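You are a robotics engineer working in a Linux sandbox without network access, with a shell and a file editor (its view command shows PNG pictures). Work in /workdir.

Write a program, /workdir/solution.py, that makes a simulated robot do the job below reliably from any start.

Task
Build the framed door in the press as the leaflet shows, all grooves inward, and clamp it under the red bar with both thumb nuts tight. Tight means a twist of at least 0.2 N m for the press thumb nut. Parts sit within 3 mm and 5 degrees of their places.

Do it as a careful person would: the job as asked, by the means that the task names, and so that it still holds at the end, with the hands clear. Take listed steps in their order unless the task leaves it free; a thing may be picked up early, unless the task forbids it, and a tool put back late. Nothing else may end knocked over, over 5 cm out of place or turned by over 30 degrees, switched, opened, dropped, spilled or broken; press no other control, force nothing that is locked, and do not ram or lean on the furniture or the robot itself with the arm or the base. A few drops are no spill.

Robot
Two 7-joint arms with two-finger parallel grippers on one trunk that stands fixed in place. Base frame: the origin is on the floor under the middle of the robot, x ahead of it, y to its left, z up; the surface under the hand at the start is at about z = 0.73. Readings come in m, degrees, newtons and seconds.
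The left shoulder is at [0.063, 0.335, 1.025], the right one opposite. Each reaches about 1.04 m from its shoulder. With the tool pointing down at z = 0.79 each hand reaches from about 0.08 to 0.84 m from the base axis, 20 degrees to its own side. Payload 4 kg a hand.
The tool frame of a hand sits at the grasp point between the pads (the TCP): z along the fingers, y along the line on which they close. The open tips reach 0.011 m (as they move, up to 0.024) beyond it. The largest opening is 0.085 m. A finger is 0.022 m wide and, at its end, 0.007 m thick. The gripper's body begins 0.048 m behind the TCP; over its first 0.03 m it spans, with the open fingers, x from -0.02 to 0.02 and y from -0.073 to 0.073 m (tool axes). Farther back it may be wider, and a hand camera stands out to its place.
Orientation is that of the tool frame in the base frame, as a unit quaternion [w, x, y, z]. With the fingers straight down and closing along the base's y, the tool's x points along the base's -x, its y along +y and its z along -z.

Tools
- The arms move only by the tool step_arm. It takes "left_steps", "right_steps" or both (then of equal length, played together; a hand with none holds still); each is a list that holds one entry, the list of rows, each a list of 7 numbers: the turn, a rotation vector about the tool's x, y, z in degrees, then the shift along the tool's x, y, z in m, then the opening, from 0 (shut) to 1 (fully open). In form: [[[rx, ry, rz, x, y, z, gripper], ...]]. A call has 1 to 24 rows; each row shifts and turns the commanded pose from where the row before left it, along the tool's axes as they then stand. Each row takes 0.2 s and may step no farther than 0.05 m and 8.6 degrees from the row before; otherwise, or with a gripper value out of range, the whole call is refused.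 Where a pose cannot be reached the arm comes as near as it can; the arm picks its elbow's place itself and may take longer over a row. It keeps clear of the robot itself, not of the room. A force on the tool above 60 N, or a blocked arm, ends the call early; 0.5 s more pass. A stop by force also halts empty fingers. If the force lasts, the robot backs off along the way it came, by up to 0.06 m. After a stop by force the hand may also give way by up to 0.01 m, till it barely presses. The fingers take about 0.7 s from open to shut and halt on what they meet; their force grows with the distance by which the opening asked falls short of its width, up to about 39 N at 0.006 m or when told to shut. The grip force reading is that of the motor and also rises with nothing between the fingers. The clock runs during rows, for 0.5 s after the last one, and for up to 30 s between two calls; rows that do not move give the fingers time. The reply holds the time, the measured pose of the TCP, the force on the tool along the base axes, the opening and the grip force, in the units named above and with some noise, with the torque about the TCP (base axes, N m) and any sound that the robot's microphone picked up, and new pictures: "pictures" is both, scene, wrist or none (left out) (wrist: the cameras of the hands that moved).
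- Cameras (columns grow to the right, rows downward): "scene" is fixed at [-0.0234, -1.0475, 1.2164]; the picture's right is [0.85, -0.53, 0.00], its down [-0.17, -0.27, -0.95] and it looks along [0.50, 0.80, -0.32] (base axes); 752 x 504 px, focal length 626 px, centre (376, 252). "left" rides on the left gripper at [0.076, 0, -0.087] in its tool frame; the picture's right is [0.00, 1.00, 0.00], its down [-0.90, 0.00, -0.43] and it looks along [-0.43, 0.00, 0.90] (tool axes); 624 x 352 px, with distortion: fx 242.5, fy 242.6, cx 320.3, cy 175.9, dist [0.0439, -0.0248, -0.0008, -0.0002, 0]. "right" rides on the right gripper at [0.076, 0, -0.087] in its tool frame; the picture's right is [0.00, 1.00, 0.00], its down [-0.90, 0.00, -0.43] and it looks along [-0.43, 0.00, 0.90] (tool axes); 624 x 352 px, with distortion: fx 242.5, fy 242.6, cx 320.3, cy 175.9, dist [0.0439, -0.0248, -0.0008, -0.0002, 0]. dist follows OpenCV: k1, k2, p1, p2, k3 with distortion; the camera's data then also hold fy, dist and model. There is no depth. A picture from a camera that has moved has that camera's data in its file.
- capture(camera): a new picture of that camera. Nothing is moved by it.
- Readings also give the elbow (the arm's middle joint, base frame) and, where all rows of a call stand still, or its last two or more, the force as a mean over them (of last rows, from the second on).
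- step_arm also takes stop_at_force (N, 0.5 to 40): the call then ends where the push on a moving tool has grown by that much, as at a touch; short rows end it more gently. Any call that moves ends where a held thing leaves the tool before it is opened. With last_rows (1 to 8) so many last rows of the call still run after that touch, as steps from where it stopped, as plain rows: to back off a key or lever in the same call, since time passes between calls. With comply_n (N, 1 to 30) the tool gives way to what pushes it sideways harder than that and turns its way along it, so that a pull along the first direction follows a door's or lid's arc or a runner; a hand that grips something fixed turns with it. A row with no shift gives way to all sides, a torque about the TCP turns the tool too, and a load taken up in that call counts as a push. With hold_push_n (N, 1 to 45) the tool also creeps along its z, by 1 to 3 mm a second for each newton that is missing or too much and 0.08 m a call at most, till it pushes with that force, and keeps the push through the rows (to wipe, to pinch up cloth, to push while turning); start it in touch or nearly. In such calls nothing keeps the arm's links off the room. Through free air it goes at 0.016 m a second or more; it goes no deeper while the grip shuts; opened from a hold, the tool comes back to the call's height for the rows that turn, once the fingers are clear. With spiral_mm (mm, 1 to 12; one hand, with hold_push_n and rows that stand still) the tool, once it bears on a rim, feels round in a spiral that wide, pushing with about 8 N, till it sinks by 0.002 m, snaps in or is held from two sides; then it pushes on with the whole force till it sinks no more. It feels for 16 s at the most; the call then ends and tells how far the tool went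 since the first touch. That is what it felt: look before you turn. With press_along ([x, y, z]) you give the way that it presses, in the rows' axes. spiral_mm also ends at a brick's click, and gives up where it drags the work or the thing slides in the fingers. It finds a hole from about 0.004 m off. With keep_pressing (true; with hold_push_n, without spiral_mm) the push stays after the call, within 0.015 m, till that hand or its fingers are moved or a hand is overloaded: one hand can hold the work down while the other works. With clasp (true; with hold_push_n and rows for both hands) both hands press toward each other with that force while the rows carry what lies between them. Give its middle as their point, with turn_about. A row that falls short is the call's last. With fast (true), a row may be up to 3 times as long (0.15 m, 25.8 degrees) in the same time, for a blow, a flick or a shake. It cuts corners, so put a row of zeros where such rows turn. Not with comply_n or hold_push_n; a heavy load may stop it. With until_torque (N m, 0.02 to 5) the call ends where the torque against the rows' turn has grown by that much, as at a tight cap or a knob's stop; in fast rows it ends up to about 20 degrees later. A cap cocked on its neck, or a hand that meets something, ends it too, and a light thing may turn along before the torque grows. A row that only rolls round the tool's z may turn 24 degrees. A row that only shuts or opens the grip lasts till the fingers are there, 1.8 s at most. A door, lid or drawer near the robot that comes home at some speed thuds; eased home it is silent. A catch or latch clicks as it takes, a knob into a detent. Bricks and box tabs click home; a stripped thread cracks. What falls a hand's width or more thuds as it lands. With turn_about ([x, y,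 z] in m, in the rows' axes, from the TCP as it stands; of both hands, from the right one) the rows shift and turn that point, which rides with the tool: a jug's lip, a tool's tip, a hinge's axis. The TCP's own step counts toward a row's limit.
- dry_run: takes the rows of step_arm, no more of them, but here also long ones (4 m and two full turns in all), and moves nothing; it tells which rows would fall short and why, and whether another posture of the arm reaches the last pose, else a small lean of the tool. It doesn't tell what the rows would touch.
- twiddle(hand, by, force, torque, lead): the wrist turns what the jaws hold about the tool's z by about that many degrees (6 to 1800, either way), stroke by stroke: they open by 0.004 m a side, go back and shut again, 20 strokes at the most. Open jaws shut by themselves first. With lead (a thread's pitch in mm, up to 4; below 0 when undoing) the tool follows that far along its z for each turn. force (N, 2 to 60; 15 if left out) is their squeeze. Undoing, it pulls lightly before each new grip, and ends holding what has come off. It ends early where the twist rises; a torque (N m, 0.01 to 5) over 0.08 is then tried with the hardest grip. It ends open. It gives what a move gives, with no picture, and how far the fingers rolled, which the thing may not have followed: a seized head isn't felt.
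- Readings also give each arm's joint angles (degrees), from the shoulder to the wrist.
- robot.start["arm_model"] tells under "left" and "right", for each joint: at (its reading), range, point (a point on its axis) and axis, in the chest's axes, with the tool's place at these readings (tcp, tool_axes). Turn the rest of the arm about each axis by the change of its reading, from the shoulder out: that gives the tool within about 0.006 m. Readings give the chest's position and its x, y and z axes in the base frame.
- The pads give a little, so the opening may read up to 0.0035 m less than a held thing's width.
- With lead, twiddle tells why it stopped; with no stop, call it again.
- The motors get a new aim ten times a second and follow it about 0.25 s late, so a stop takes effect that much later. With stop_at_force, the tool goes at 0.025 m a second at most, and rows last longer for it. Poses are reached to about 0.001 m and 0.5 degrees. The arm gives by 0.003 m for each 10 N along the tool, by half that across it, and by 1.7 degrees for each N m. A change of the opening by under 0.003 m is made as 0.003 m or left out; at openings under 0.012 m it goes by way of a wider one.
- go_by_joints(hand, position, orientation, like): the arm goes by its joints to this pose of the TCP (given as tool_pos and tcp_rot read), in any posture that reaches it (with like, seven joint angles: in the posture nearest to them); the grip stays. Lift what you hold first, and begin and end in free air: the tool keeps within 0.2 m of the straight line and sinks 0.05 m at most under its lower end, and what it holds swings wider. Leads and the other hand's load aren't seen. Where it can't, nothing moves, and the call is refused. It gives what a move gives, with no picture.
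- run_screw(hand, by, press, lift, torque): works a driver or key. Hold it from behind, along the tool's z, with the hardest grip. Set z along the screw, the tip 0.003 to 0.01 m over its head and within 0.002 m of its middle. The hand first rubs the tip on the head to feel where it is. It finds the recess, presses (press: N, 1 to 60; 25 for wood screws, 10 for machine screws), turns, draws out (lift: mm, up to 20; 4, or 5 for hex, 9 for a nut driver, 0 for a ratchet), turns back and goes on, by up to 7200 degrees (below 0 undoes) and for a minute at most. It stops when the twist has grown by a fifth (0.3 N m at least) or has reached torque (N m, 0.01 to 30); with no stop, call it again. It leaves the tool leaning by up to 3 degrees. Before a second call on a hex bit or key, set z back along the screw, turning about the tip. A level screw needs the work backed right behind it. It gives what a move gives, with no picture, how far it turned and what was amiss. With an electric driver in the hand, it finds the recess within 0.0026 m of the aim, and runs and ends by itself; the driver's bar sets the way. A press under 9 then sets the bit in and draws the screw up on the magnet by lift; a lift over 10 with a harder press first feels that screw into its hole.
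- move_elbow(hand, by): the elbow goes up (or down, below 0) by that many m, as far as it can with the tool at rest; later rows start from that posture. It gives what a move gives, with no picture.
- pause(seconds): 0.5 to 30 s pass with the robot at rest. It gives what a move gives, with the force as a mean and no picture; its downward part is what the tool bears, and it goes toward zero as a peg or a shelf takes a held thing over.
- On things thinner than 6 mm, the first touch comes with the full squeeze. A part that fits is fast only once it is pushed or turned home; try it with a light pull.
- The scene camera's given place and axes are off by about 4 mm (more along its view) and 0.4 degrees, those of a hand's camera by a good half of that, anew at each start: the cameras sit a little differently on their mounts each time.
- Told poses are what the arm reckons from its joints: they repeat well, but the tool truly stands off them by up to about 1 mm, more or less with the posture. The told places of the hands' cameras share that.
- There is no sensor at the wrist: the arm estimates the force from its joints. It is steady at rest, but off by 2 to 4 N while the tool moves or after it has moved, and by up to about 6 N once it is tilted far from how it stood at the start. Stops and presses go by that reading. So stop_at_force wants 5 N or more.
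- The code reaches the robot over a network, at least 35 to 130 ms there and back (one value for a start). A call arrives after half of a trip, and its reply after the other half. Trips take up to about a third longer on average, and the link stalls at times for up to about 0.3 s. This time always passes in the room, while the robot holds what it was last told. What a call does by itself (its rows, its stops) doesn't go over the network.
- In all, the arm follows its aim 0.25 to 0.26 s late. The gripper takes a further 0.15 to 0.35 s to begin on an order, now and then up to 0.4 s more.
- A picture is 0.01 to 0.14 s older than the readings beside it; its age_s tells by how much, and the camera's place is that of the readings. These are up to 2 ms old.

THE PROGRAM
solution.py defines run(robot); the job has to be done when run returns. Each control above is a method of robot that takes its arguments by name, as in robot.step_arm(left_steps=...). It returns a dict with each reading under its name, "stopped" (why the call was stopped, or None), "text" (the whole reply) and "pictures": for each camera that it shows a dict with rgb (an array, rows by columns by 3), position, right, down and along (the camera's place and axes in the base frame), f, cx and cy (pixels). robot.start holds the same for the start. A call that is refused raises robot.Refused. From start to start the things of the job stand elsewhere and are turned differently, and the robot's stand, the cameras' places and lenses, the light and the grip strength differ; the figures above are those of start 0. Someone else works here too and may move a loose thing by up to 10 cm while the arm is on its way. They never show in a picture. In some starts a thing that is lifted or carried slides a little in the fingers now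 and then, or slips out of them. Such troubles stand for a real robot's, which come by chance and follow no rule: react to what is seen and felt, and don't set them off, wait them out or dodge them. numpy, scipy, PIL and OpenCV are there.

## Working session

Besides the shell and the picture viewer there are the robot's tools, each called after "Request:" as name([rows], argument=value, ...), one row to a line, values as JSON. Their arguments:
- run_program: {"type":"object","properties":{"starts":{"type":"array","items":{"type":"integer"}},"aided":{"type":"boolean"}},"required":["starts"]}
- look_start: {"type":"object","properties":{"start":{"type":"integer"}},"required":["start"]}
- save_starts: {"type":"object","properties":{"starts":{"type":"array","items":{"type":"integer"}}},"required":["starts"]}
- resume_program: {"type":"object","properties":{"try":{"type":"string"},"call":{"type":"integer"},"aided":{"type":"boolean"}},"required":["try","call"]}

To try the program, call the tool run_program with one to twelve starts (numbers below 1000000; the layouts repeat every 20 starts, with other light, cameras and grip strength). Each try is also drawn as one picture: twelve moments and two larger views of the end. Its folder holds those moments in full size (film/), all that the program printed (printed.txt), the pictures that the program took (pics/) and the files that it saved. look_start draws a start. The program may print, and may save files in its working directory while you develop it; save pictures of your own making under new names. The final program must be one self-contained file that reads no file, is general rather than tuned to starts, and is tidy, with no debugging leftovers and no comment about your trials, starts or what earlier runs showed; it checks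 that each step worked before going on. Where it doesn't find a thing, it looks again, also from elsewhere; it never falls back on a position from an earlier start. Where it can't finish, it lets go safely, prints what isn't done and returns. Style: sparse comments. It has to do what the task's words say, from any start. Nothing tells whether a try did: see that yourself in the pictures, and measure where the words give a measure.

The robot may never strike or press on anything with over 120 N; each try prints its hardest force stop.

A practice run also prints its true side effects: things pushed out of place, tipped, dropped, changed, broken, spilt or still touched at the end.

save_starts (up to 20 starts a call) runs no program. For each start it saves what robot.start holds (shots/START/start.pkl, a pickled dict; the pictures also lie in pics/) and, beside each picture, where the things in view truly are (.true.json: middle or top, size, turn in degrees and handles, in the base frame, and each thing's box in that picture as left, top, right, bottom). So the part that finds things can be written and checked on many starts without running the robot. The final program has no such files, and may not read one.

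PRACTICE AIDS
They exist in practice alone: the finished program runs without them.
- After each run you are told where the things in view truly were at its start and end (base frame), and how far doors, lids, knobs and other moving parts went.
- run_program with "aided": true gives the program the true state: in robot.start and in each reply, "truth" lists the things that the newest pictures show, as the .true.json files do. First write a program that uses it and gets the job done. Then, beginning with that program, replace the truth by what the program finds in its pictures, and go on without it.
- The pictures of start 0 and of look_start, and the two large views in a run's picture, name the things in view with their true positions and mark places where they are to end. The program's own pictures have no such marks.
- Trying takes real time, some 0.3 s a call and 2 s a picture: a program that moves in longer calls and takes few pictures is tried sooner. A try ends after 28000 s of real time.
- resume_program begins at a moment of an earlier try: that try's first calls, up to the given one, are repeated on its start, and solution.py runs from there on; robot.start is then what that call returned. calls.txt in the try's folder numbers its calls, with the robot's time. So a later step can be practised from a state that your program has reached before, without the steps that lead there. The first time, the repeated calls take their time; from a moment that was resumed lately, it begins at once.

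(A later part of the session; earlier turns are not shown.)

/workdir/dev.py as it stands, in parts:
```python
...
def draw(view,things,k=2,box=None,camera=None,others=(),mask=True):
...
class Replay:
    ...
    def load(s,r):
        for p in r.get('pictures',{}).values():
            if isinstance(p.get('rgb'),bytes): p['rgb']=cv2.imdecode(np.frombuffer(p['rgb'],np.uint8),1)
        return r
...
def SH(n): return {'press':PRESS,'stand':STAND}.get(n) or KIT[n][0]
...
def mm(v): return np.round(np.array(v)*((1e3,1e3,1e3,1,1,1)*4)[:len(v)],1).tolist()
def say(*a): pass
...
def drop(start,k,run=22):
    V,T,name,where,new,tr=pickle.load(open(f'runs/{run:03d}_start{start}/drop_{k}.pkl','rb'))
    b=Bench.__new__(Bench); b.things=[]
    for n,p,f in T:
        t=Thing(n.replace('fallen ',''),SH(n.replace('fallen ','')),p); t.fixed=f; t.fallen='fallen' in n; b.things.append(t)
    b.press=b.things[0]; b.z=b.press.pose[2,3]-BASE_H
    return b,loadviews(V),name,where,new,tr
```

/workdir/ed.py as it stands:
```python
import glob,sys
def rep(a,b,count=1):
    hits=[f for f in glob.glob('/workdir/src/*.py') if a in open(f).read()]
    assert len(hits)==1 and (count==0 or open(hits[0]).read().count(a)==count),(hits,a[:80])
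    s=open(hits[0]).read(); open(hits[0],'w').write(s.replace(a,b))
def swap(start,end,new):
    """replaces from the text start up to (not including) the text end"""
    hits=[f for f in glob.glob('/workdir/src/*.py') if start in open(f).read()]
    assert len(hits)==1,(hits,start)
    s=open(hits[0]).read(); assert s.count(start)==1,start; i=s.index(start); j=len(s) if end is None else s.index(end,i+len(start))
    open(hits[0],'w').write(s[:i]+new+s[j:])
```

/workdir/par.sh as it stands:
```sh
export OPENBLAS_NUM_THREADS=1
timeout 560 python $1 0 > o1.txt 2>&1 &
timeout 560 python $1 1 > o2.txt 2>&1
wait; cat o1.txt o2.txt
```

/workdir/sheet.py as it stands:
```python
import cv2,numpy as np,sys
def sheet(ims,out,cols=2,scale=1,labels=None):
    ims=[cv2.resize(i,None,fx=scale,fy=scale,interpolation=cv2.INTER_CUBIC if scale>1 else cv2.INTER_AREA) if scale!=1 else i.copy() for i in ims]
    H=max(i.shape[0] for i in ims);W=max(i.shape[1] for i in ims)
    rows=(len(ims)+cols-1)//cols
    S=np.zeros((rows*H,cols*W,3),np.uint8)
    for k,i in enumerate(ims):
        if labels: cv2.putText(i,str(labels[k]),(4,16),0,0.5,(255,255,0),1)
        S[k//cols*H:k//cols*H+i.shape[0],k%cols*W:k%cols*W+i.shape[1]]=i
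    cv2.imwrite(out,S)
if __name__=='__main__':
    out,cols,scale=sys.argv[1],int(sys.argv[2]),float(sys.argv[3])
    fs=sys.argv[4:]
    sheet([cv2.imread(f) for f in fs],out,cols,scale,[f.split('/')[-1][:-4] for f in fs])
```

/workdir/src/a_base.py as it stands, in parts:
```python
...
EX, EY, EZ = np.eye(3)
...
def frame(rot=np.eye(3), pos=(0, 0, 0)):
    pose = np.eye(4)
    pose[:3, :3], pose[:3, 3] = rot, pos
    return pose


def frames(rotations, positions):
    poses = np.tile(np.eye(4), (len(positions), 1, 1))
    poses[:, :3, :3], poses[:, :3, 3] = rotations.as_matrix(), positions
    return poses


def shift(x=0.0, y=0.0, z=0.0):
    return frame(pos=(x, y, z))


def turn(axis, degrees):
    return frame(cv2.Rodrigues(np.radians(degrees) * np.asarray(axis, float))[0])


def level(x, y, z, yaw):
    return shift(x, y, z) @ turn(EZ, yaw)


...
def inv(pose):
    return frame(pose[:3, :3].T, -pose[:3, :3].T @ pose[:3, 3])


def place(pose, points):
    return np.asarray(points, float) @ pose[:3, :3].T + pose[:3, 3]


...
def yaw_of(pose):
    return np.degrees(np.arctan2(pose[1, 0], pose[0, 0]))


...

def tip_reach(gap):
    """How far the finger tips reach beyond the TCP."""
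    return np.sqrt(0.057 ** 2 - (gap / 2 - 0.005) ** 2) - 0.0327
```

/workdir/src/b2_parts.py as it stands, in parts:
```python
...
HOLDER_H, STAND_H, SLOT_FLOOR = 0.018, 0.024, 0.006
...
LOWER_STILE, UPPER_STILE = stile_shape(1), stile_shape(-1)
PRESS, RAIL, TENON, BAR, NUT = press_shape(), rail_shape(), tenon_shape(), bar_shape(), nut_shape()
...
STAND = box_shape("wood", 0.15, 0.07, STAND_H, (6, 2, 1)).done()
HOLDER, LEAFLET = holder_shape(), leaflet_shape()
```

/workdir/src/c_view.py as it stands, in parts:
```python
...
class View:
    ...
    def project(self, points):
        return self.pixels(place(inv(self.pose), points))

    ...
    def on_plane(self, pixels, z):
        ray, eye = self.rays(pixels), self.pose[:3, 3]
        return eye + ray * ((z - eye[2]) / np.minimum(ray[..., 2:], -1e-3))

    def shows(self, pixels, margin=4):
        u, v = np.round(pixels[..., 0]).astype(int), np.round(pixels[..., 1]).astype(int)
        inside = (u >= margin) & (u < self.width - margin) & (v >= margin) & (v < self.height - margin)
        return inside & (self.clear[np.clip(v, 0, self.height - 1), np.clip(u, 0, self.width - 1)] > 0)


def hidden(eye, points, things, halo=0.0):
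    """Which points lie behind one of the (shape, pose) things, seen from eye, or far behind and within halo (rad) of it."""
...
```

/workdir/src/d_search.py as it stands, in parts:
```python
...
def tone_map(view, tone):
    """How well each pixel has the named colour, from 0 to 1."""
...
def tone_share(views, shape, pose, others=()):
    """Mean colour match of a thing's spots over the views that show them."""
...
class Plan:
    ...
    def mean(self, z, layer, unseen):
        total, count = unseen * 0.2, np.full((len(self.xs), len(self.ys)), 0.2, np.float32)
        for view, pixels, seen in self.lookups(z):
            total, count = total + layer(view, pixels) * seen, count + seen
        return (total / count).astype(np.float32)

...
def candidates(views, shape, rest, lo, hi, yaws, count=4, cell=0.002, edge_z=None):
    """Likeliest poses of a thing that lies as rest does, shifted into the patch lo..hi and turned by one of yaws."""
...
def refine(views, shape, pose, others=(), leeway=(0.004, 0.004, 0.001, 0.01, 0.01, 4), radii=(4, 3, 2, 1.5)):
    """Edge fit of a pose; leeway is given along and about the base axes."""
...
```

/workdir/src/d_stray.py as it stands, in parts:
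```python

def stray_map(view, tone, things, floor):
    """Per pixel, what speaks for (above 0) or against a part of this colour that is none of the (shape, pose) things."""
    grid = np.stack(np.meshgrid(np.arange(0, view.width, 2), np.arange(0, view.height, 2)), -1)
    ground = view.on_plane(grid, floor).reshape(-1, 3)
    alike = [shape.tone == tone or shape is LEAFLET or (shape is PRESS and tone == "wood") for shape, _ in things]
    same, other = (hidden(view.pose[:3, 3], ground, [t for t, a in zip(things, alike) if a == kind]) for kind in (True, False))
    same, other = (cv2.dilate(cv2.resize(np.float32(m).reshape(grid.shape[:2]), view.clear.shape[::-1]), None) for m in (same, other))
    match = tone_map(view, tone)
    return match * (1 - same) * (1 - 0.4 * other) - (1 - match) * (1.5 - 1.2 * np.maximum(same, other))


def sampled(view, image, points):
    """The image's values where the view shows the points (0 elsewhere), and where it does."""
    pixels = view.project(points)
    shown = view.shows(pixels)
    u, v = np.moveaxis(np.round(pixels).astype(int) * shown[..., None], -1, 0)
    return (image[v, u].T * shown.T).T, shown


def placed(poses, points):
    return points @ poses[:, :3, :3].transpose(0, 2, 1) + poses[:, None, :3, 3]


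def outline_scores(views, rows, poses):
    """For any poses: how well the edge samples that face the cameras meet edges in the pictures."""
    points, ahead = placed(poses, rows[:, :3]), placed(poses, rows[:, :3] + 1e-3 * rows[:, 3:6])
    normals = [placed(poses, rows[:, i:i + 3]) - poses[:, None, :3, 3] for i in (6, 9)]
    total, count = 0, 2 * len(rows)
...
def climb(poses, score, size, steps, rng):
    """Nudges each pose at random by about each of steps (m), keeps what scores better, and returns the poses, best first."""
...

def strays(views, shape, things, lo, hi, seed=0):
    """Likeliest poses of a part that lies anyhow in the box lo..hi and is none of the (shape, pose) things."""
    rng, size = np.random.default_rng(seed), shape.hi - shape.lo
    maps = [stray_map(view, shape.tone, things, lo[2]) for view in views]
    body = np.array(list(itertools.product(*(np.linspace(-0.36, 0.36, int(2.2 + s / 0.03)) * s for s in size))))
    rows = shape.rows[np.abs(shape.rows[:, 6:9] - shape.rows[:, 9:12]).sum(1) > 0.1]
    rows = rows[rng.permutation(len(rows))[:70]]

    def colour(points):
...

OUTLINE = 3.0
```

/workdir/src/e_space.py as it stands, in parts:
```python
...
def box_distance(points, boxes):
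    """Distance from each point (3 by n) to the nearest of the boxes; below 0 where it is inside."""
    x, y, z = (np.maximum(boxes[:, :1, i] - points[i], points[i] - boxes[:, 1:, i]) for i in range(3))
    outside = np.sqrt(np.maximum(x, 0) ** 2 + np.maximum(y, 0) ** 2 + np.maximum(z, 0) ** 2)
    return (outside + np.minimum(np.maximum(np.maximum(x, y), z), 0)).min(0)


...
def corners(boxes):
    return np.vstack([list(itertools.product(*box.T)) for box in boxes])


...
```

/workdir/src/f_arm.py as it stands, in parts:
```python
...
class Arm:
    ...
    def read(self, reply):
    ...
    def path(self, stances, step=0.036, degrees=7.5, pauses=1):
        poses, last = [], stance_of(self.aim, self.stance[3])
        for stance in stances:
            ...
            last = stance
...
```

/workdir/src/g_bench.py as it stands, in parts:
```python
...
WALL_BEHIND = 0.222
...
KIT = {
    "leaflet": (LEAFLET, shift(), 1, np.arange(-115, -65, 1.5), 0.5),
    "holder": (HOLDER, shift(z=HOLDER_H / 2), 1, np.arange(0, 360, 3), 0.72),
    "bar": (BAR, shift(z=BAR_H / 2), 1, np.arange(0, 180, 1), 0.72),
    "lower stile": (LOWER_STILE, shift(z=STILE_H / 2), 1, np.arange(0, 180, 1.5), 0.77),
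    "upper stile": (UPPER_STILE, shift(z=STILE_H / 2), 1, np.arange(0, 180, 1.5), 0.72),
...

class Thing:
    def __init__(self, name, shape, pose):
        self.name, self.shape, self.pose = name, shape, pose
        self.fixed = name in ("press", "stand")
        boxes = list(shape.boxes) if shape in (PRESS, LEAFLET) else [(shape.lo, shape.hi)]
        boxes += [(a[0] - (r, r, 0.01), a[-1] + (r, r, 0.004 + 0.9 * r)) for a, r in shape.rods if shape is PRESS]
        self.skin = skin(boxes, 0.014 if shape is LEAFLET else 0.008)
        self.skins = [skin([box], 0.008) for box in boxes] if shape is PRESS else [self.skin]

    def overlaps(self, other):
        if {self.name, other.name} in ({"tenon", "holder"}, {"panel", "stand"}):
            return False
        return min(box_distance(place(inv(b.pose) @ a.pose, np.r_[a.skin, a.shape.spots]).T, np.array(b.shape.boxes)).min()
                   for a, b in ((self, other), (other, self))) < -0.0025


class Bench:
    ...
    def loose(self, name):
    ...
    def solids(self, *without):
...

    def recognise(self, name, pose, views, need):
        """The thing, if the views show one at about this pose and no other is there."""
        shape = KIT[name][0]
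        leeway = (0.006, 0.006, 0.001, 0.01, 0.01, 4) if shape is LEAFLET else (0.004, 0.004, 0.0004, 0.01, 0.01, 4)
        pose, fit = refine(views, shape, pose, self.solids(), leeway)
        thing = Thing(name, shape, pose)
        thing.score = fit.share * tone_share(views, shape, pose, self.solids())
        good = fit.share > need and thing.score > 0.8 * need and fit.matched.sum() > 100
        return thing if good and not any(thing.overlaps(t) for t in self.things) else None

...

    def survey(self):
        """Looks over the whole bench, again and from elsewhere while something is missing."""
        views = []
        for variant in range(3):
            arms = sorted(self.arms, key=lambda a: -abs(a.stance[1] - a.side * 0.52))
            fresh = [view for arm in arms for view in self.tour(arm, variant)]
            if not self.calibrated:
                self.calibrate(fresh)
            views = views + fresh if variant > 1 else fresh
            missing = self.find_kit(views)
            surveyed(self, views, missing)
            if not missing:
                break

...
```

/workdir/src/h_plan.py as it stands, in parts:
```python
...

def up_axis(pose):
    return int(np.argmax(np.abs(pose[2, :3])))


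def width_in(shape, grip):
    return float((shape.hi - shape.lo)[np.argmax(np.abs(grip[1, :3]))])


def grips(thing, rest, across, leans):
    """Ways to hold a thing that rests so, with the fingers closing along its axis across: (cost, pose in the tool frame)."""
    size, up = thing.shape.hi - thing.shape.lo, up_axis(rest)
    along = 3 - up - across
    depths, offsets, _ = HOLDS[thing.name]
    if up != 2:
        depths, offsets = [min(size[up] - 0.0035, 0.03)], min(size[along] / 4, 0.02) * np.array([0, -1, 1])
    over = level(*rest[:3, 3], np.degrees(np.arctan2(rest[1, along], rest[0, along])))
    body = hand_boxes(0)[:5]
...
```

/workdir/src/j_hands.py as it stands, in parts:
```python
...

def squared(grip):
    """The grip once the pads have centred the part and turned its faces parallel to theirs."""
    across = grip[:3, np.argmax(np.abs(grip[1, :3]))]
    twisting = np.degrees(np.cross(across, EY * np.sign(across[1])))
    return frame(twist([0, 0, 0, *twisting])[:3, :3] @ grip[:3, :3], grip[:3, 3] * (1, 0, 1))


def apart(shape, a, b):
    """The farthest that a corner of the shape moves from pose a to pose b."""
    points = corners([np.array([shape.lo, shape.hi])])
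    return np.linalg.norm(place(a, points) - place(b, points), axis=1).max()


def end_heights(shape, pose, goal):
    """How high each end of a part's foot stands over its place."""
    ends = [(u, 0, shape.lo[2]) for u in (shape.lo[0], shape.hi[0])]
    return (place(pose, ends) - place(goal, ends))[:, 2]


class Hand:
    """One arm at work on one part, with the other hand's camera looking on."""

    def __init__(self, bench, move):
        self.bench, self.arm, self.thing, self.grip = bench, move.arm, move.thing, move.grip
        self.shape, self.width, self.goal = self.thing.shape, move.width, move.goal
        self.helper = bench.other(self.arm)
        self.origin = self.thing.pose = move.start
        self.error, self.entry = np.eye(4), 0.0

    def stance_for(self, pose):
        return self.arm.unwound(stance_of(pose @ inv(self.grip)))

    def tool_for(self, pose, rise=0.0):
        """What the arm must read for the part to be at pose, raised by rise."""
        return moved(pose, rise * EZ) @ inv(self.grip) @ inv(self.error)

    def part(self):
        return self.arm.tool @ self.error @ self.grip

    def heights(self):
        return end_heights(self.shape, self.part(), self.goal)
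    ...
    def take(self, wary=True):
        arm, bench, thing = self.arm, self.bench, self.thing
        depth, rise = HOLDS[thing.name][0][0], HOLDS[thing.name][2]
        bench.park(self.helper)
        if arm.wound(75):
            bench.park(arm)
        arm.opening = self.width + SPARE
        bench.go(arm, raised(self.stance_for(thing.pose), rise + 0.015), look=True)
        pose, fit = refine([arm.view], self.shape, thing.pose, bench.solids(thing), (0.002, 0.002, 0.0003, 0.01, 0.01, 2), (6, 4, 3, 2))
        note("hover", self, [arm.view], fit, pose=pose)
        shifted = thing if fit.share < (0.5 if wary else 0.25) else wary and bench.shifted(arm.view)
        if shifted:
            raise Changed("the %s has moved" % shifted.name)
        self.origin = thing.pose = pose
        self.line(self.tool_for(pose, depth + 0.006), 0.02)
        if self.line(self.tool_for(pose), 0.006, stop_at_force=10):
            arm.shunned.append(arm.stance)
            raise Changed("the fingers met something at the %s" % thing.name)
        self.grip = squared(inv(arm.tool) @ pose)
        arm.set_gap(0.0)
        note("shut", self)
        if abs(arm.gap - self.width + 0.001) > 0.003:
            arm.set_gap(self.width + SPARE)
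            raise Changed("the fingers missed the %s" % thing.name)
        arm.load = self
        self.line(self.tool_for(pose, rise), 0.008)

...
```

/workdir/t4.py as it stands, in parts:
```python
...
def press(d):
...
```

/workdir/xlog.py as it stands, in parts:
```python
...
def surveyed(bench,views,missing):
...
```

View /workdir/v/a.png

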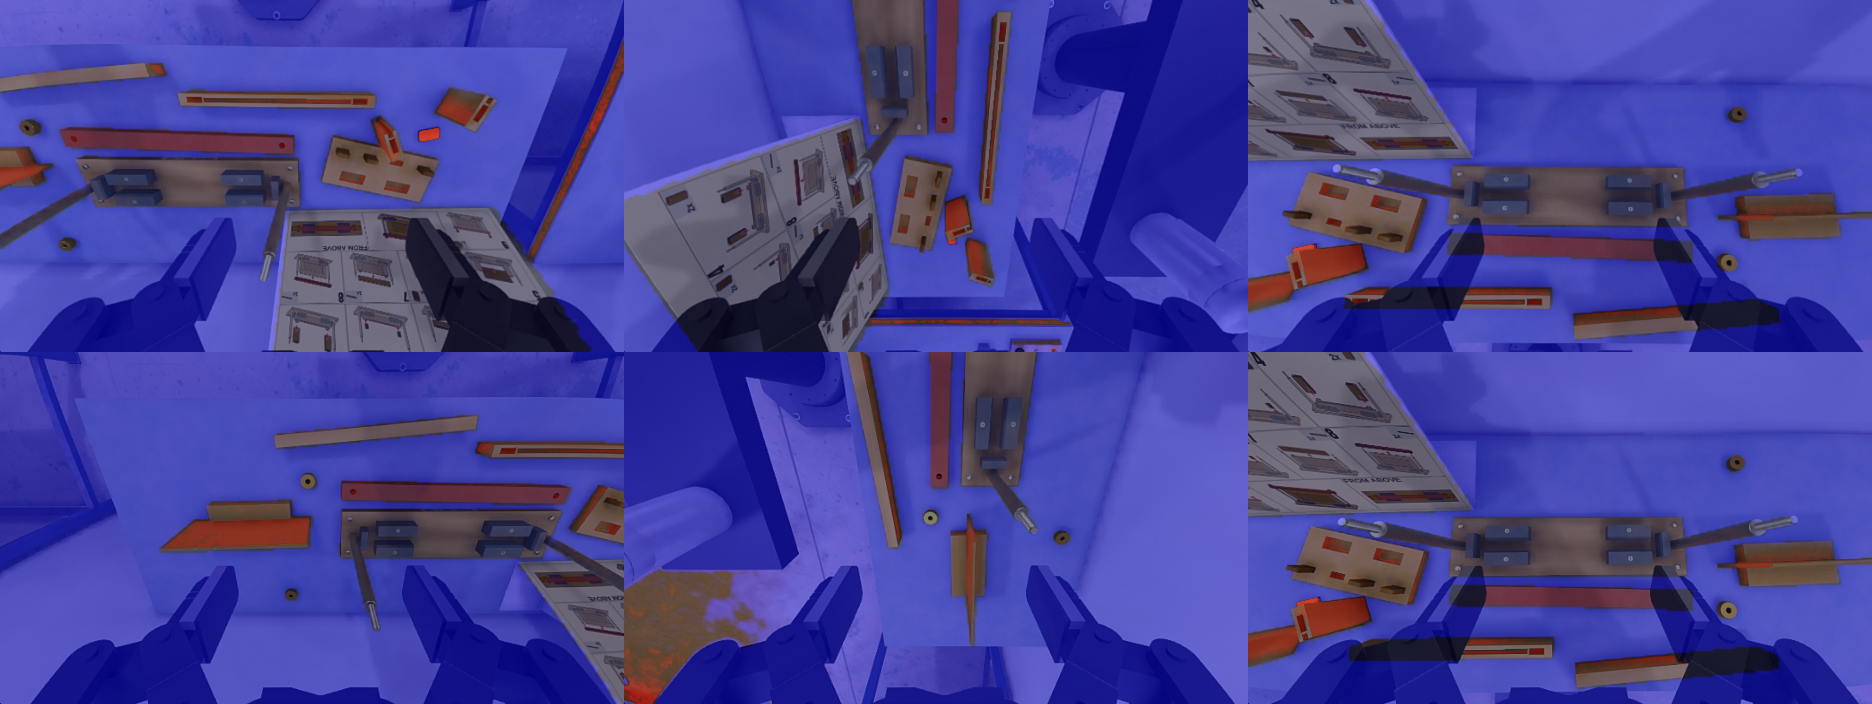

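```bash
cd /workdir && cat > e1.py <<'EOF'
from ed import *
swap("def stray_map(","def sampled(",'''def stray_map(view, tone, things, floor):
    """Per pixel, what speaks for (above 0) or against a part of this colour that is none of the (shape, pose) things."""
    grid = np.stack(np.meshgrid(np.arange(0, view.width, 2), np.arange(0, view.height, 2)), -1)
    ground, covers = view.on_plane(grid, floor).reshape(-1, 3), []
    alike = [tone == "wood" if s in (PRESS, HOLDER) else s is LEAFLET or s.tone[-4:] == tone[-4:] for s, _ in things]
    for kind in (True, False):
        cover = hidden(view.pose[:3, 3], ground, [thing for thing, a in zip(things, alike) if a == kind])
        covers.append(cv2.dilate(cv2.resize(np.float32(cover).reshape(grid.shape[:2]), (view.width, view.height)), None))
    match = tone_map(view, tone)
    return match * (1 - covers[0]) * (1 - 0.4 * covers[1]) - (1 - match) * (1.5 - 1.2 * np.maximum(*covers))


def stray_volume(views, tone, things, grid):
    """The same for each point of a grid whose last axis runs up from the bench."""
    maps, volume = [stray_map(view, tone, things, grid[0, 0, 0, 2]) for view in views], []
    for points in grid:
        values = [sampled(view, image, points)[0] for view, image in zip(views, maps)]
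        volume.append(np.sum(values, 0) / (np.sum(np.abs(values), 0) + 2))
    volume = np.array(volume)
    likely = np.nonzero(volume > -0.6)
    for shape, pose in things:
        inside = box_distance(place(inv(pose), grid[likely]).T, np.array(shape.boxes)) < -0.001
        volume[likely] = np.where(inside, -0.2 if shape is HOLDER else -0.6, volume[likely])
    return volume


''')
swap("def strays(","OUTLINE = ",'''def strays(views, shape, things, lo, hi, cell=0.004):
    """Likeliest poses of a part that lies anyhow in the box lo..hi and is none of the (shape, pose) things."""
    rng, size = np.random.default_rng(len(views)), shape.hi - shape.lo
    grid = np.stack(np.meshgrid(*(np.arange(a, b, cell) for a, b in zip(lo, hi)), indexing="ij"), -1)
    volume = stray_volume(views, shape.tone, things, grid)
    body = np.array(list(itertools.product(*(np.linspace(-0.36, 0.36, int(2.2 + s / 0.025)) * s for s in size))))
    rows = shape.rows[np.abs(shape.rows[:, 6:9] - shape.rows[:, 9:12]).sum(1) > 0.1]
    rows = rows[rng.permutation(len(rows))[:70]]

    def filled(poses):
        return ndimage.map_coordinates(volume, ((placed(poses, body) - lo) / cell).T, order=1, cval=-1).mean(0)

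    labels, count = ndimage.label(ndimage.binary_dilation(volume > 0.25))
    weight, found = np.maximum(volume, 0) ** 2, []
    for label in 1 + np.argsort(-ndimage.sum_labels(weight, labels, 1 + np.arange(count)))[:3]:
        blob = labels == label
        seeds = rng.choice(grid[blob], 1200, p=weight[blob] / weight[blob].sum())
        near = [view for view in views if view.shows(view.project(seeds)).any()]
        poses = climb(frames(Rotation.random(len(seeds), rng), seeds), filled, size, np.geomspace(size.max() / 5, 0.003, 60), rng)
        for number, step in ((300, 0.004), (60, 0.002)):
            poses = climb(poses[:number], lambda p: filled(p) + OUTLINE * outline_scores(near, rows, p), size,
                          np.geomspace(step, step / 3, 50), rng)
        kept = []
        for pose in poses:
            if all(np.abs(np.abs(place(inv(other) @ pose, body)) - np.abs(body)).max() > 0.004 for other in kept):
                kept.append(pose)
        found += kept[:3]
    return found


''')
EOF
python e1.py
cat > t32.py <<'EOF'
exec(open('dev.py').read())
OUTLINE=float(os.environ.get('O',3))
for st in ([46,49,53],[54,43,40])[int(sys.argv[1])] if 'S' not in os.environ else [int(os.environ['S'].split(',')[int(sys.argv[1])])]:
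  prev=[]
  for k in range(9):
    if not os.path.exists(f'runs/022_start{st}/drop_{k}.pkl') or (st==40 and k>1): continue
    b,views,name,where,new,tr=drop(st,k); t0=time.time(); shape=SH(name); x,y=b.press.pose[:2,3]
    b.things=[t for t in b.things if not t.fallen]+prev
    for t in b.things:
        if not t.fixed and t.name not in('leaflet',): t.pose=refine(views,t.shape,t.pose,b.solids(t),(.003,.003,.001,1,1,3))[0]
    P=strays(views,shape,b.solids(),np.array((x-.24,y-.72,b.z)),(x+.222,y+.72,b.z+.2)); R=[]
    for i,p in enumerate(P):
        for fl in (np.eye(4),turn(EX,180),turn(EY,180),turn(EZ,180))[:{'tenon':1,'bar':1,'nut':2,'lower stile':2}.get(name,4)]:
            q,f=refine(views,shape,p@fl,b.solids(),(.003,.003,.003,5,5,5)); th=Thing(name,shape,q)
            R.append((2*f.matched.sum()-f.seen.sum(),i,q,f,tone_share(views,shape,q,b.solids()),[t.name for t in b.things if th.overlaps(t)],th))
    R.sort(key=lambda r:-r[0]); new=[t for t in new if t['centre'][2]>.7]
    if not R: print(st,k,name,'none'); continue
    sc,i,q,f,tone,ov,th=R[0]
    t=min(new,key=lambda t:np.linalg.norm(t['centre']-q[:3,3])) if new else None
    print(st,k,name,'#',i,'err',mm(q[:3,3]-t['centre']) if t else q[:3,3].round(3),'tilt',round(np.degrees(np.arccos(q[2,2]))),t and t['tilt'],'up',q[2,:3].round(2),'share',round(f.share,2),f.seen.sum(),'tone',round(tone,2),ov,'next',[round(r[0]/max(sc,1),2) for r in R if np.linalg.norm(r[2][:3,3]-q[:3,3])>.004 or np.abs(r[2][2,:3])@np.abs(q[2,:3])<.98][:1],round(time.time()-t0),flush=True)
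    if f.share>.55: prev.append(th)
    pickle.dump([(t.name,t.pose) for t in b.things]+[(name,q)],open(f'runs/022_start{st}/found_{k}.pkl','wb'))
EOF
bash par.sh t32.py
```

```text
46 0 tenon # 0 err [-0.2, -0.4, -0.6] tilt 91 90 up [ 0.02 -1.   -0.01] share 0.79 1292 tone 1.0 [] next [np.float64(0.27)] 16
46 1 lower stile # 6 err [-0.1, 0.4, -0.5] tilt 1 0 up [0.   0.01 1.  ] share 0.96 2047 tone 0.99 [] next [np.float64(-0.08)] 19
46 2 nut # 7 err [ 0.696 -0.365  0.738] tilt 1 None up [-0.02 -0.01  1.  ] share 0.99 792 tone 1.0 ['nut'] next [np.float64(0.53)] 15
46 3 bar # 2 err [-0.3, -0.6, -1.0] tilt 91 90 up [ 0.    1.   -0.01] share 0.95 2099 tone 0.99 [] next [] 16
46 4 tenon # 0 err [-0.1, 0.1, -1.1] tilt 90 90 up [ 0.  1. -0.] share 0.8 1239 tone 1.0 [] next [np.float64(0.09)] 17
46 5 tenon # 1 err [-0.5, -0.4, -0.6] tilt 82 81 up [-0.27  0.95  0.14] share 0.79 1242 tone 1.0 [] next [np.float64(0.82)] 17
46 6 rail # 0 err [-0.1, 0.3, -0.8] tilt 90 90 up [ 1. -0. -0.] share 0.96 1339 tone 1.0 [] next [np.float64(0.34)] 18
46 7 nut # 0 err [-0.3, -0.3, -0.7] tilt 177 180 up [ 0.01  0.04 -1.  ] share 0.88 639 tone 0.96 [] next [np.float64(0.52)] 11
46 8 rail # 0 err [-0.4, 0.2, -1.2] tilt 94 87 up [ 0.48  0.88 -0.07] share 0.83 1622 tone 1.0 ['rail'] next [np.float64(0.39)] 19
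49 0 tenon # 1 err [-0.2, -0.5, -0.6] tilt 91 90 up [-0.03  1.   -0.02] share 0.76 1111 tone 0.99 [] next [np.float64(0.07)] 16
49 1 bar # 0 err [ 0.52  -0.125  0.757] tilt 90 None up [0.09 1.   0.  ] share 0.94 1576 tone 1.0 [] next [np.float64(0.28)] 12
49 2 tenon # 6 err [0.514 0.165 0.758] tilt 159 None up [ 0.35 -0.01 -0.94] share 0.77 683 tone 1.0 [] next [np.float64(0.26)] 16
49 3 lower stile # 1 err [-0.2, 0.4, -0.2] tilt 89 88 up [ 0.21 -0.98  0.03] share 0.85 1984 tone 1.0 [] next [np.float64(0.22)] 19
49 4 nut # 0 err [-1.0, 0.2, -6.0] tilt 4 180 up [ 0.   -0.07  1.  ] share 0.83 474 tone 1.0 [] next [np.float64(0.98)] 11
49 5 rail # 0 err [0.3, 0.2, -0.1] tilt 90 90 up [-1.    0.01 -0.  ] share 0.92 1144 tone 1.0 [] next [np.float64(0.01)] 15
49 6 rail # 1 err [-0.1, -0.0, 0.1] tilt 89 90 up [ 0.   -1.    0.01] share 0.81 1035 tone 1.0 [] next [np.float64(0.37)] 16
49 7 tenon # 4 err [0.1, -1.4, -0.5] tilt 84 90 up [-0.02 -0.99  0.11] share 0.77 751 tone 0.99 [] next [np.float64(0.16)] 16
49 8 nut # 7 err [0.9, -0.2, -5.8] tilt 5 180 up [-0.06 -0.06  1.  ] share 0.86 342 tone 0.98 [] next [np.float64(0.97)] 13
53 0 tenon # 7 err [75.7, -136.2, 19.7] tilt 104 90 up [-0.96  0.11 -0.24] share 0.62 1086 tone 0.69 [] next [np.float64(0.83)] 13
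53 1 bar # 6 err [0.3, 1.0, 0.7] tilt 90 90 up [-0.    1.   -0.01] share 0.9 1817 tone 1.0 [] next [] 18
53 2 nut # 1 err [0.2, 0.7, 0.9] tilt 1 0 up [-0.02  0.01  1.  ] share 0.95 701 tone 1.0 [] next [np.float64(0.95)] 14
53 3 lower stile # 1 err [0.1, 0.1, 1.1] tilt 90 90 up [ 0.    1.   -0.01] share 0.89 1785 tone 1.0 [] next [np.float64(-0.12)] 17
53 4 rail # 1 err [-0.4, 0.1, 0.5] tilt 90 90 up [-0.   -1.   -0.01] share 0.88 1258 tone 1.0 [] next [np.float64(-0.38)] 19
53 5 tenon # 6 err [-0.0, 0.6, 0.7] tilt 90 90 up [-1.    0.02 -0.  ] share 0.87 934 tone 1.0 [] next [np.float64(0.96)] 13
53 6 rail # 2 err [0.5, 0.5, 1.5] tilt 105 75 up [-0.15  0.96 -0.25] share 0.82 1474 tone 1.0 [] next [np.float64(0.22)] 17
53 7 nut # 2 err [0.8, 0.9, 0.5] tilt 51 53 up [ 0.27 -0.72  0.63] share 0.91 937 tone 1.0 [] next [np.float64(0.99)] 14
53 8 tenon # 4 err [-0.2, 0.5, 0.9] tilt 179 180 up [ 0.01  0.   -1.  ] share 0.86 954 tone 0.98 [] next [np.float64(0.24)] 13
54 0 rail # 0 err [-0.8, -0.3, 1.4] tilt 180 0 up [-0. -0. -1.] share 0.91 1355 tone 1.0 [] next [np.float64(-0.06)] 16
54 1 tenon # 0 err [-0.6, -0.5, 0.5] tilt 124 55 up [-0.83 -0.   -0.56] share 0.73 955 tone 1.0 [] next [np.float64(0.53)] 15
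54 2 lower stile # 0 err [47.0, 39.2, 6.4] tilt 92 92 up [-0.05  1.   -0.03] share 0.6 1209 tone 0.93 ['tenon'] next [np.float64(0.76)] 17
54 3 tenon # 0 err [0.4, -0.5, 1.3] tilt 96 90 up [ 0.02 -0.99 -0.1 ] share 0.77 701 tone 0.92 [] next [np.float64(0.25)] 14
54 4 nut # 1 err [2.3, -2.9, 0.4] tilt 61 90 up [ 0.75 -0.45  0.48] share 0.63 688 tone 0.88 [] next [np.float64(0.96)] 12
54 5 nut # 1 err [-2.4, -1.9, -1.9] tilt 13 90 up [ 0.11 -0.19  0.98] share 0.6 851 tone 0.87 [] next [np.float64(0.97)] 15
54 6 bar # 4 err [-0.5, 0.1, 0.5] tilt 6 5 up [0.06 0.08 1.  ] share 0.85 1651 tone 1.0 ['lower stile'] next [np.float64(0.24)] 19
54 7 rail # 3 err [-0.0, -0.3, 1.0] tilt 103 77 up [-0.04 -0.97 -0.22] share 0.8 1302 tone 1.0 ['rail'] next [np.float64(-0.1)] 20
54 8 tenon # 2 err [-1.3, -0.2, 6.0] tilt 168 12 up [ 0.06  0.21 -0.98] share 0.75 722 tone 1.0 [] next [np.float64(-0.03)] 15
43 0 nut # 2 err [-0.6, 0.1, 0.2] tilt 0 0 up [0. 0. 1.] share 0.94 553 tone 0.98 [] next [np.float64(0.47)] 12
43 1 rail # 2 err [-0.5, 0.2, 0.2] tilt 90 90 up [0.03 1.   0.  ] share 0.8 1665 tone 1.0 [] next [np.float64(-0.29)] 20
43 2 tenon # 0 err [-0.7, 0.0, 0.2] tilt 180 0 up [-0.   -0.01 -1.  ] share 0.8 1049 tone 1.0 [] next [np.float64(0.28)] 15
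43 4 tenon # 1 err [-0.2, 0.1, -0.4] tilt 91 90 up [ 0.01  1.   -0.02] share 0.78 1178 tone 1.0 [] next [np.float64(0.67)] 16
43 5 bar # 0 err [-1.1, 0.4, 0.7] tilt 5 6 up [0.04 0.07 1.  ] share 0.94 1875 tone 1.0 [] next [np.float64(0.38)] 15
43 6 lower stile # 5 err [-0.4, 0.1, 0.6] tilt 91 90 up [ 0.    1.   -0.02] share 0.88 2007 tone 1.0 [] next [np.float64(0.46)] 20
43 7 rail # 6 err [-1.2, 0.2, 0.6] tilt 58 58 up [-0.84 -0.13  0.53] share 0.89 1725 tone 0.99 [] next [np.float64(-0.26)] 18
43 8 tenon # 1 err [-1.2, -0.2, -0.8] tilt 116 122 up [-0.    0.9  -0.44] share 0.8 680 tone 1.0 [] next [np.float64(0.37)] 15
40 0 tenon # 1 err [-0.1, -0.2, 0.3] tilt 89 90 up [0.02 1.   0.02] share 0.88 773 tone 0.95 [] next [np.float64(0.81)] 15
40 1 lower stile # 0 err [0.4, 0.2, 0.3] tilt 95 96 up [ 0.18 -0.98 -0.09] share 0.93 1607 tone 0.99 [] next [np.float64(-0.05)] 17
```

```bash
cd /workdir
cat > t33.py <<'EOF'
exec(open('dev.py').read())
ims=[]
for a in sys.argv[1:]:
    st,k=map(int,a.split('/')); b,views,name,where,new,tr=drop(st,k); c=np.array(new[0]['centre']); n=0
    q=pickle.load(open(f'runs/022_start{st}/found_{k}.pkl','rb'))[-1][1]
    for v in sorted(views,key=lambda v:np.linalg.norm(v.pose[:3,3]-c)):
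        p=v.project(c)
        if v.shows(p,16) and n<6:
            n+=1; u,w=np.round(p).astype(int); ims.append(draw(v,[(SH(name),q)] if 'D' in os.environ else [],9,[u-16,w-16,u+16,w+16],mask=False))
    ims+=[ims[-1]*0]*(6-n)
sheet(ims,'v/a.png',6,1)
EOF
python t33.py 54/4 54/5 49/4 53/0
```

```text
(no output)
```

View /workdir/v/a.png

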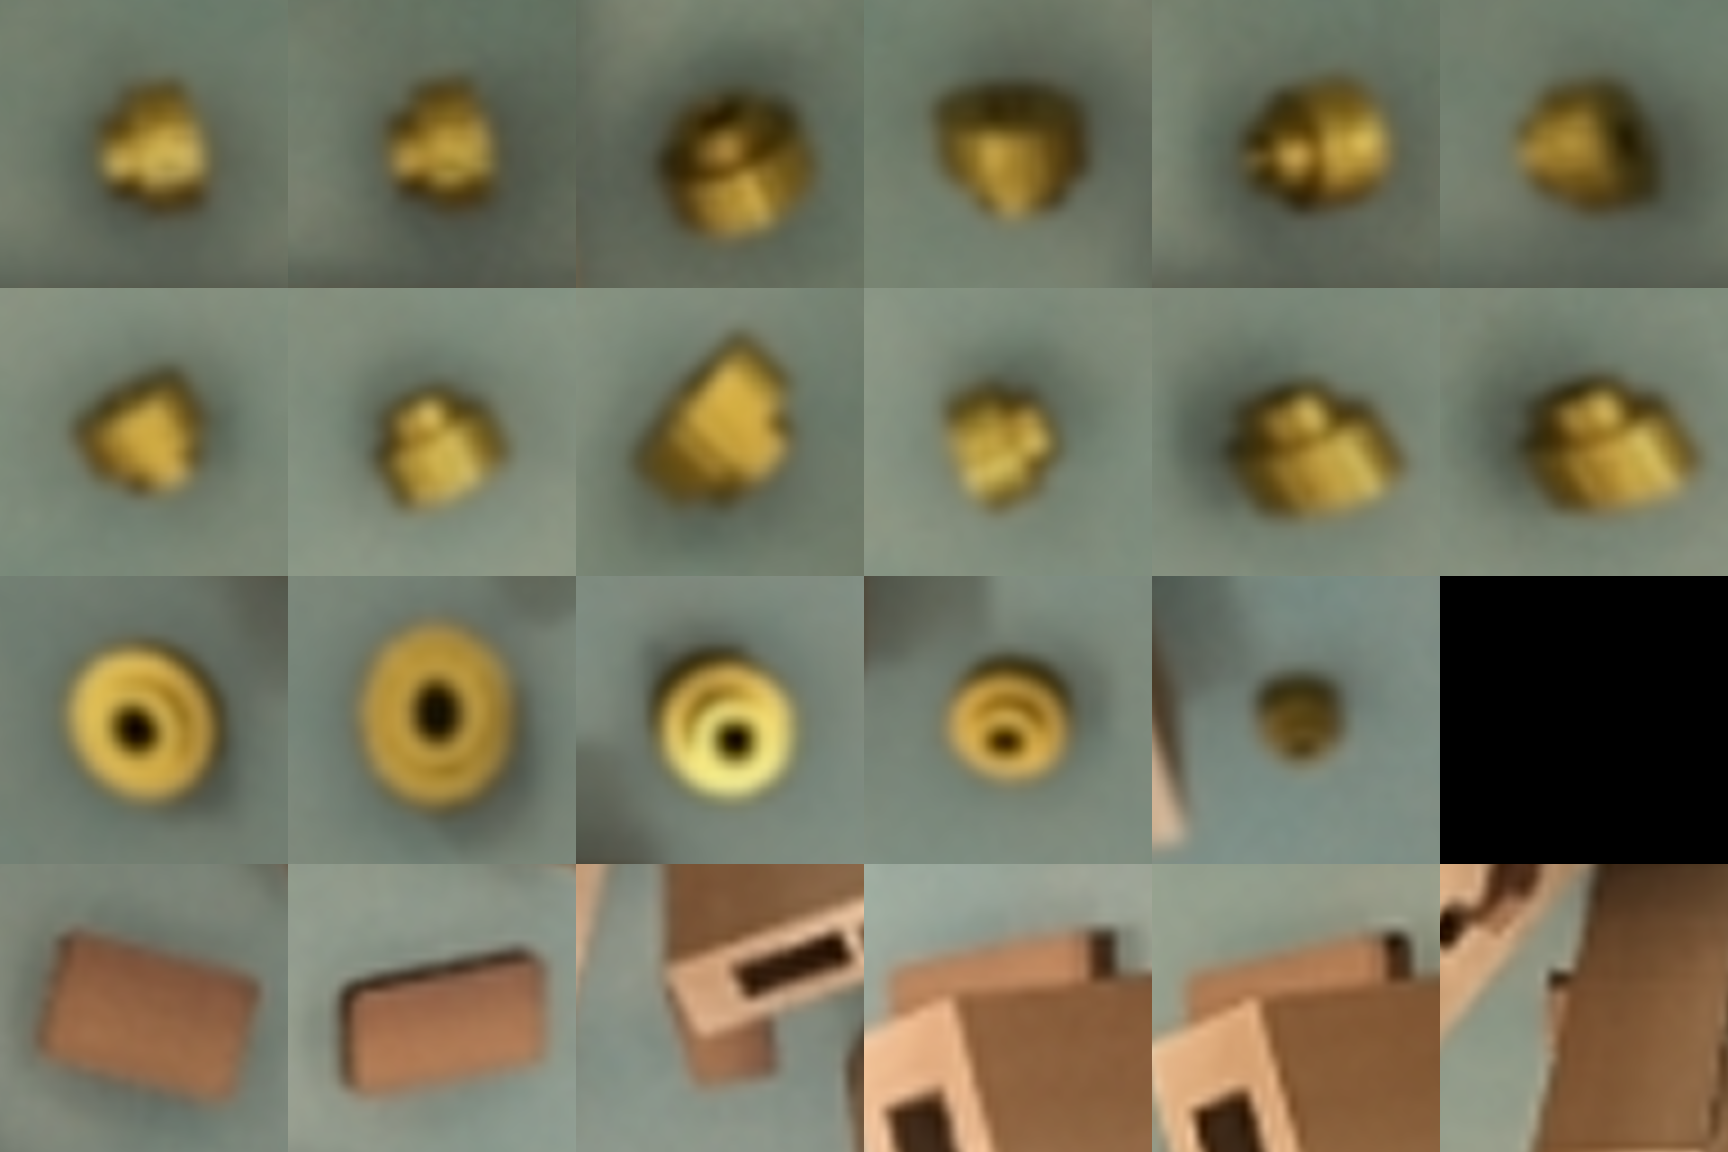

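```bash
cd /workdir && cat > e1.py <<'EOF'
from ed import *
# ---- geometry helpers
rep('''def tip_reach(gap):''','''def up_axis(pose):
    return int(np.argmax(np.abs(pose[2, :3])))


def upright(pose):
    return pose[2, 2] > 0.9


def aligned(pose, direction):
    """The pose, turned about its origin till the nearest of its axes lies along direction."""
    axis = pose[:3, np.argmax(np.abs(direction @ pose[:3, :3]))]
    turning = Rotation.align_vectors([direction], [axis * np.sign(axis @ direction)])[0]
    return frame(turning.as_matrix() @ pose[:3, :3], pose[:3, 3])


def tip_reach(gap):''')
rep('''def up_axis(pose):
    return int(np.argmax(np.abs(pose[2, :3])))


def width_in''','''def width_in''') if 0 else None
s=open('src/h_plan.py').read(); s=s.replace('''def up_axis(pose):
    return int(np.argmax(np.abs(pose[2, :3])))


''',''); open('src/h_plan.py','w').write(s)
swap("def squared(grip):","def end_heights(","")
rep("self.grip = squared(inv(arm.tool) @ pose)","self.grip = aligned(inv(arm.tool) @ pose, EY)\n        self.grip[1, 3] = 0")
rep('''class Thing:
    def __init__(self, name, shape, pose):
        self.name, self.shape, self.pose = name, shape, pose
        self.fixed = name in ("press", "stand")''','''def apart(shape, a, b):
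    """The farthest that a corner of the shape moves from pose a to pose b."""
    points = corners([np.array([shape.lo, shape.hi])])
    return np.linalg.norm(place(a, points) - place(b, points), axis=1).max()


def lowest(shape, pose):
    return place(pose, shape.rows[:, :3])[:, 2].min()


def tumbled(shape, pose):
    """The poses that are hard to tell from this one."""
    if shape is NUT:
        head, turns = place(pose, 0.003 * EZ), itertools.product((53, 90), range(0, 360, 30))
        return [level(*head, yaw) @ turn(EY, tilt) @ shift(z=-0.003) for tilt, yaw in ((0, 0), (180, 0), *turns)]
    return [pose @ turn(axis, 180) for axis in (0 * EX, EY) if axis.any() <= (shape in (RAIL, LOWER_STILE, UPPER_STILE))]


def tidied(shape, pose):
    """The same pose, level if it nearly is, the right way up if that makes no odds, and a nut's y axis level."""
    if shape is NUT:
        pose = pose @ turn(EZ, np.degrees(np.arctan2(pose[2, 1], pose[2, 0])))
    elif pose[2, 2] < 0 and shape not in (LOWER_STILE, UPPER_STILE):
        pose = pose @ turn(EX, 180)
    return aligned(pose, EZ) if apart(shape, pose, aligned(pose, EZ)) < 0.0025 else pose


class Thing:
    """A fixed thing stays where it is; a handled one may lie anyhow."""

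    def __init__(self, name, shape, pose):
        self.name, self.shape, self.pose = name, shape, pose
        self.fixed, self.handled = name in ("press", "stand"), False''')
swap("    def recognise(self","    def survey(self",'''    def recognise(self, name, pose, views, leeway):
        """The thing fitted to the views, with the share of its edges that show and how well its colour does."""
        shape = KIT[name][0]
        pose, fit = refine(views, shape, pose, self.solids(), leeway)
        thing = Thing(name, shape, pose)
        thing.share, thing.support = fit.share * (fit.matched.sum() > 100), 2 * fit.matched.sum() - fit.seen.sum()
        thing.tone = tone_share(views, shape, pose, self.solids())
        return thing

    def find_standing(self, name, count, views, poses):
        """Finds up to count things of one kind that stand as they are laid out, at the poses or elsewhere."""
        (shape, rest, _, yaws, need), (x, y) = KIT[name], self.press.pose[:2, 3]
        depth, cell, edge_z = (0.12, 0.004, self.z) if shape is LEAFLET else (0.0, 0.002, None)
        leeway = (0.006, 0.006, 0.001, 0.01, 0.01, 4) if shape is LEAFLET else (0.004, 0.004, 0.0004, 0.01, 0.01, 4)
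        poses = poses + candidates(views, shape, shift(z=self.z) @ rest, (x - 0.26, y - 0.72),
                                   (x + WALL_BEHIND - depth, y + 0.72), yaws, count + 3, cell, edge_z)
        poses += [pose @ turn(EZ, 180) for pose in poses if shape is RAIL]
        for thing in sorted((self.recognise(name, pose, views, leeway) for pose in poses), key=lambda t: -t.share * t.tone):
            if count and thing.share > need and thing.share * thing.tone > 0.8 * need and not any(map(thing.overlaps, self.things)):
                self.things.append(thing)
                count -= 1

    def find_stray(self, name, views, poses):
        """Finds a part that may lie anyhow, at one of the poses or elsewhere."""
        shape, (x, y) = KIT[name][0], self.press.pose[:2, 3]
        poses = poses + strays(views, shape, self.solids(), np.array([x - 0.26, y - 0.72, self.z]), (x + WALL_BEHIND, y + 0.72, self.z + 0.26))
        others = [t for t in self.things if not t.fixed or t.name == name]

        def best(poses):
            things = [self.recognise(name, pose, views, (0.003, 0.003, 0.003, 6, 6, 6)) for pose in poses]
            return max((t for t in things if t.tone > 0.8 and not any(map(t.overlaps, others))), default=None,
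                       key=lambda t: t.support * (lowest(shape, t.pose) > self.z - 0.003))

        thing = best(poses)
        thing = thing and best([thing.pose, *tumbled(shape, thing.pose)])
        say('   stray', name, thing and (thing.pose[:3, 3].round(3), thing.pose[2, :3].round(2), round(thing.share, 2), thing.support, round(thing.tone, 2)))
        if thing and thing.share > 0.68:
            thing.pose, thing.handled = tidied(shape, thing.pose), True
            self.things.append(thing)

    def missing(self):
        return [name for name, kind in KIT.items() for _ in range(kind[2] - sum(t.name == name for t in self.things))]

    def find_kit(self, views):
        """Finds all loose things anew."""
        before, self.things = [t for t in self.things if not t.fixed], [t for t in self.things if t.fixed]
        for name in KIT:
            count = self.missing().count(name) - sum(t.name == name and t.handled for t in before)
            if count:
                self.find_standing(name, count, views, [t.pose for t in before if t.name == name and not t.handled])
        for panel in self.loose("panel"):
            self.things = [t for t in self.things if t.name != "stand"]
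            self.things.append(Thing("stand", STAND, level(*panel.pose[:2, 3], self.z + STAND_H / 2, yaw_of(panel.pose))))
        for name in self.missing():
            if name not in ("leaflet", "holder"):
                self.find_stray(name, views, [t.pose for t in before if t.name == name])

''')
rep('''            missing = self.find_kit(views)
            surveyed(self, views, missing)
            if not missing:
                break''','''            self.find_kit(views)
            surveyed(self, views, self.missing())
            if not self.missing():
                break''')
rep("np.arange(count)))[:3]:","np.arange(count)))[:5]:")
rep("found += kept[:3]","found += kept[:4]")
rep("    return [pose @ turn(axis, 180) for axis in (0 * EX, EY) if axis.any() <= (shape in (RAIL, LOWER_STILE, UPPER_STILE))]",
    "    return [pose @ turn(EY, 180)] if shape in (RAIL, LOWER_STILE, UPPER_STILE) else []")
EOF
python e1.py
cat > t32.py <<'EOF'
exec(open('dev.py').read())
OUTLINE=float(os.environ.get('O',3))
for st in ([46,49,53],[54,43,40])[int(sys.argv[1])] if 'S' not in os.environ else [int(os.environ['S'].split(',')[int(sys.argv[1])])]:
  prev=[]
  for k in range(9):
    if not os.path.exists(f'runs/022_start{st}/drop_{k}.pkl') or (st==40 and k>1): continue
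    b,views,name,where,new,tr=drop(st,k); t0=time.time(); shape=SH(name); x,y=b.press.pose[:2,3]
    b.things=[t for t in b.things if not t.fallen]+prev
    for t in list(b.things):
        if not t.fixed and t.name not in('leaflet',):
            t.pose,f=refine(views,t.shape,t.pose,b.solids(t),(.003,.003,.001,1,1,3))
            if f.share<.55 and t.name!='holder': b.things.remove(t); prev=[p for p in prev if p is not t]
    n=len(b.things); b.find_stray(name,views,[]); new=[t for t in new if t['centre'][2]>.7]
    if len(b.things)==n: print(st,k,name,'NONE',flush=True); continue
    th=b.things[-1]; q=th.pose; prev.append(th)
    t=min(new,key=lambda t:np.linalg.norm(t['centre']-q[:3,3])) if new else None
    print(st,k,name,mm(q[:3,3]-t['centre']) if t else q[:3,3].round(3),'tilt',round(np.degrees(np.arccos(min(q[2,2],1)))),t and t['tilt'],'share',round(th.share,2),round(time.time()-t0),flush=True)
    pickle.dump([(t.name,t.pose) for t in b.things],open(f'runs/022_start{st}/found_{k}.pkl','wb'))
EOF
sed -i 's/timeout 560/timeout ${T:-560}/' par.sh; T=1200 bash par.sh t32.py > p.out; cat p.out
```

```text
46 0 tenon [-0.1, -0.3, -0.7] tilt 90 90 share 0.78 24
46 1 lower stile [-0.1, 0.4, -0.5] tilt 0 0 share 0.96 24
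46 2 nut NONE
46 3 bar [-0.3, -0.6, -1.0] tilt 90 90 share 0.95 21
46 4 tenon [-0.2, 0.1, -1.1] tilt 90 90 share 0.79 25
46 5 tenon [-0.5, -0.3, -0.6] tilt 82 81 share 0.78 25
46 6 rail [-0.0, 0.5, -0.8] tilt 90 90 share 0.95 19
46 7 nut [-0.3, -0.3, -0.7] tilt 180 180 share 0.88 15
46 8 rail [-0.3, 0.2, -1.1] tilt 86 87 share 0.83 20
49 0 tenon [-0.2, -0.5, -0.5] tilt 90 90 share 0.76 25
49 1 bar [ 0.52  -0.125  0.757] tilt 89 None share 0.96 19
49 2 tenon [0.514 0.165 0.758] tilt 20 None share 0.77 24
49 3 lower stile [-0.2, 0.4, -0.2] tilt 89 88 share 0.85 23
49 4 nut [-0.6, 0.2, 0.3] tilt 180 180 share 0.74 16
49 5 rail [0.3, 0.2, -0.1] tilt 90 90 share 0.92 17
49 6 rail [-0.2, 0.0, -0.0] tilt 90 90 share 0.81 19
49 7 tenon [0.2, -1.3, -0.8] tilt 83 90 share 0.75 23
49 8 nut [0.4, 0.1, 0.3] tilt 180 180 share 0.72 17
53 0 tenon [0.8, -0.3, 3.0] tilt 90 90 share 0.83 18
53 1 bar [0.3, 1.0, 0.7] tilt 90 90 share 0.9 27
53 2 nut [0.2, 0.8, 0.8] tilt 0 0 share 0.96 17
53 3 lower stile [0.1, 0.1, 1.0] tilt 90 90 share 0.89 21
53 4 rail [-0.5, -0.0, 1.0] tilt 90 90 share 0.88 18
53 5 tenon [-0.0, 0.6, 0.7] tilt 90 90 share 0.87 20
53 6 rail [0.5, 0.5, 1.5] tilt 75 75 share 0.82 15
53 7 nut [0.7, 0.9, 0.5] tilt 51 53 share 0.91 17
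53 8 tenon [-0.2, 0.5, 0.9] tilt 0 180 share 0.86 19
54 0 rail [-0.8, -0.3, 1.2] tilt 0 0 share 0.9 18
54 1 tenon [-0.4, -0.5, 0.6] tilt 56 55 share 0.75 23
54 2 lower stile NONE
54 3 tenon [0.4, -0.5, 1.3] tilt 90 90 share 0.76 22
54 4 nut [-0.4, -0.4, 1.0] tilt 90 90 share 0.81 20
54 5 nut [-0.2, -0.0, 1.3] tilt 90 90 share 0.81 19
54 6 bar [-0.5, -0.2, 1.2] tilt 7 5 share 0.83 25
54 7 rail [-0.0, -0.3, 1.0] tilt 77 77 share 0.82 21
54 8 tenon [-1.1, -0.3, 4.6] tilt 12 12 share 0.75 23
43 0 nut [-0.7, 0.1, 0.3] tilt 0 0 share 0.94 20
43 1 rail [-0.5, 0.2, 0.2] tilt 90 90 share 0.8 23
43 2 tenon [-0.7, 0.0, 0.2] tilt 0 0 share 0.8 21
43 4 tenon [-0.2, 0.2, -0.5] tilt 90 90 share 0.78 20
43 5 bar [-1.1, 0.4, 1.1] tilt 5 6 share 0.93 23
43 6 lower stile [-0.4, 0.1, 0.6] tilt 90 90 share 0.88 27
43 7 rail [-1.2, 0.2, 0.6] tilt 58 58 share 0.89 20
43 8 tenon [-1.2, -0.1, -0.9] tilt 64 122 share 0.8 20
40 0 tenon [-0.1, -0.2, 0.3] tilt 90 90 share 0.85 22
40 1 lower stile [0.4, 0.2, 0.3] tilt 95 96 share 0.93 23
```

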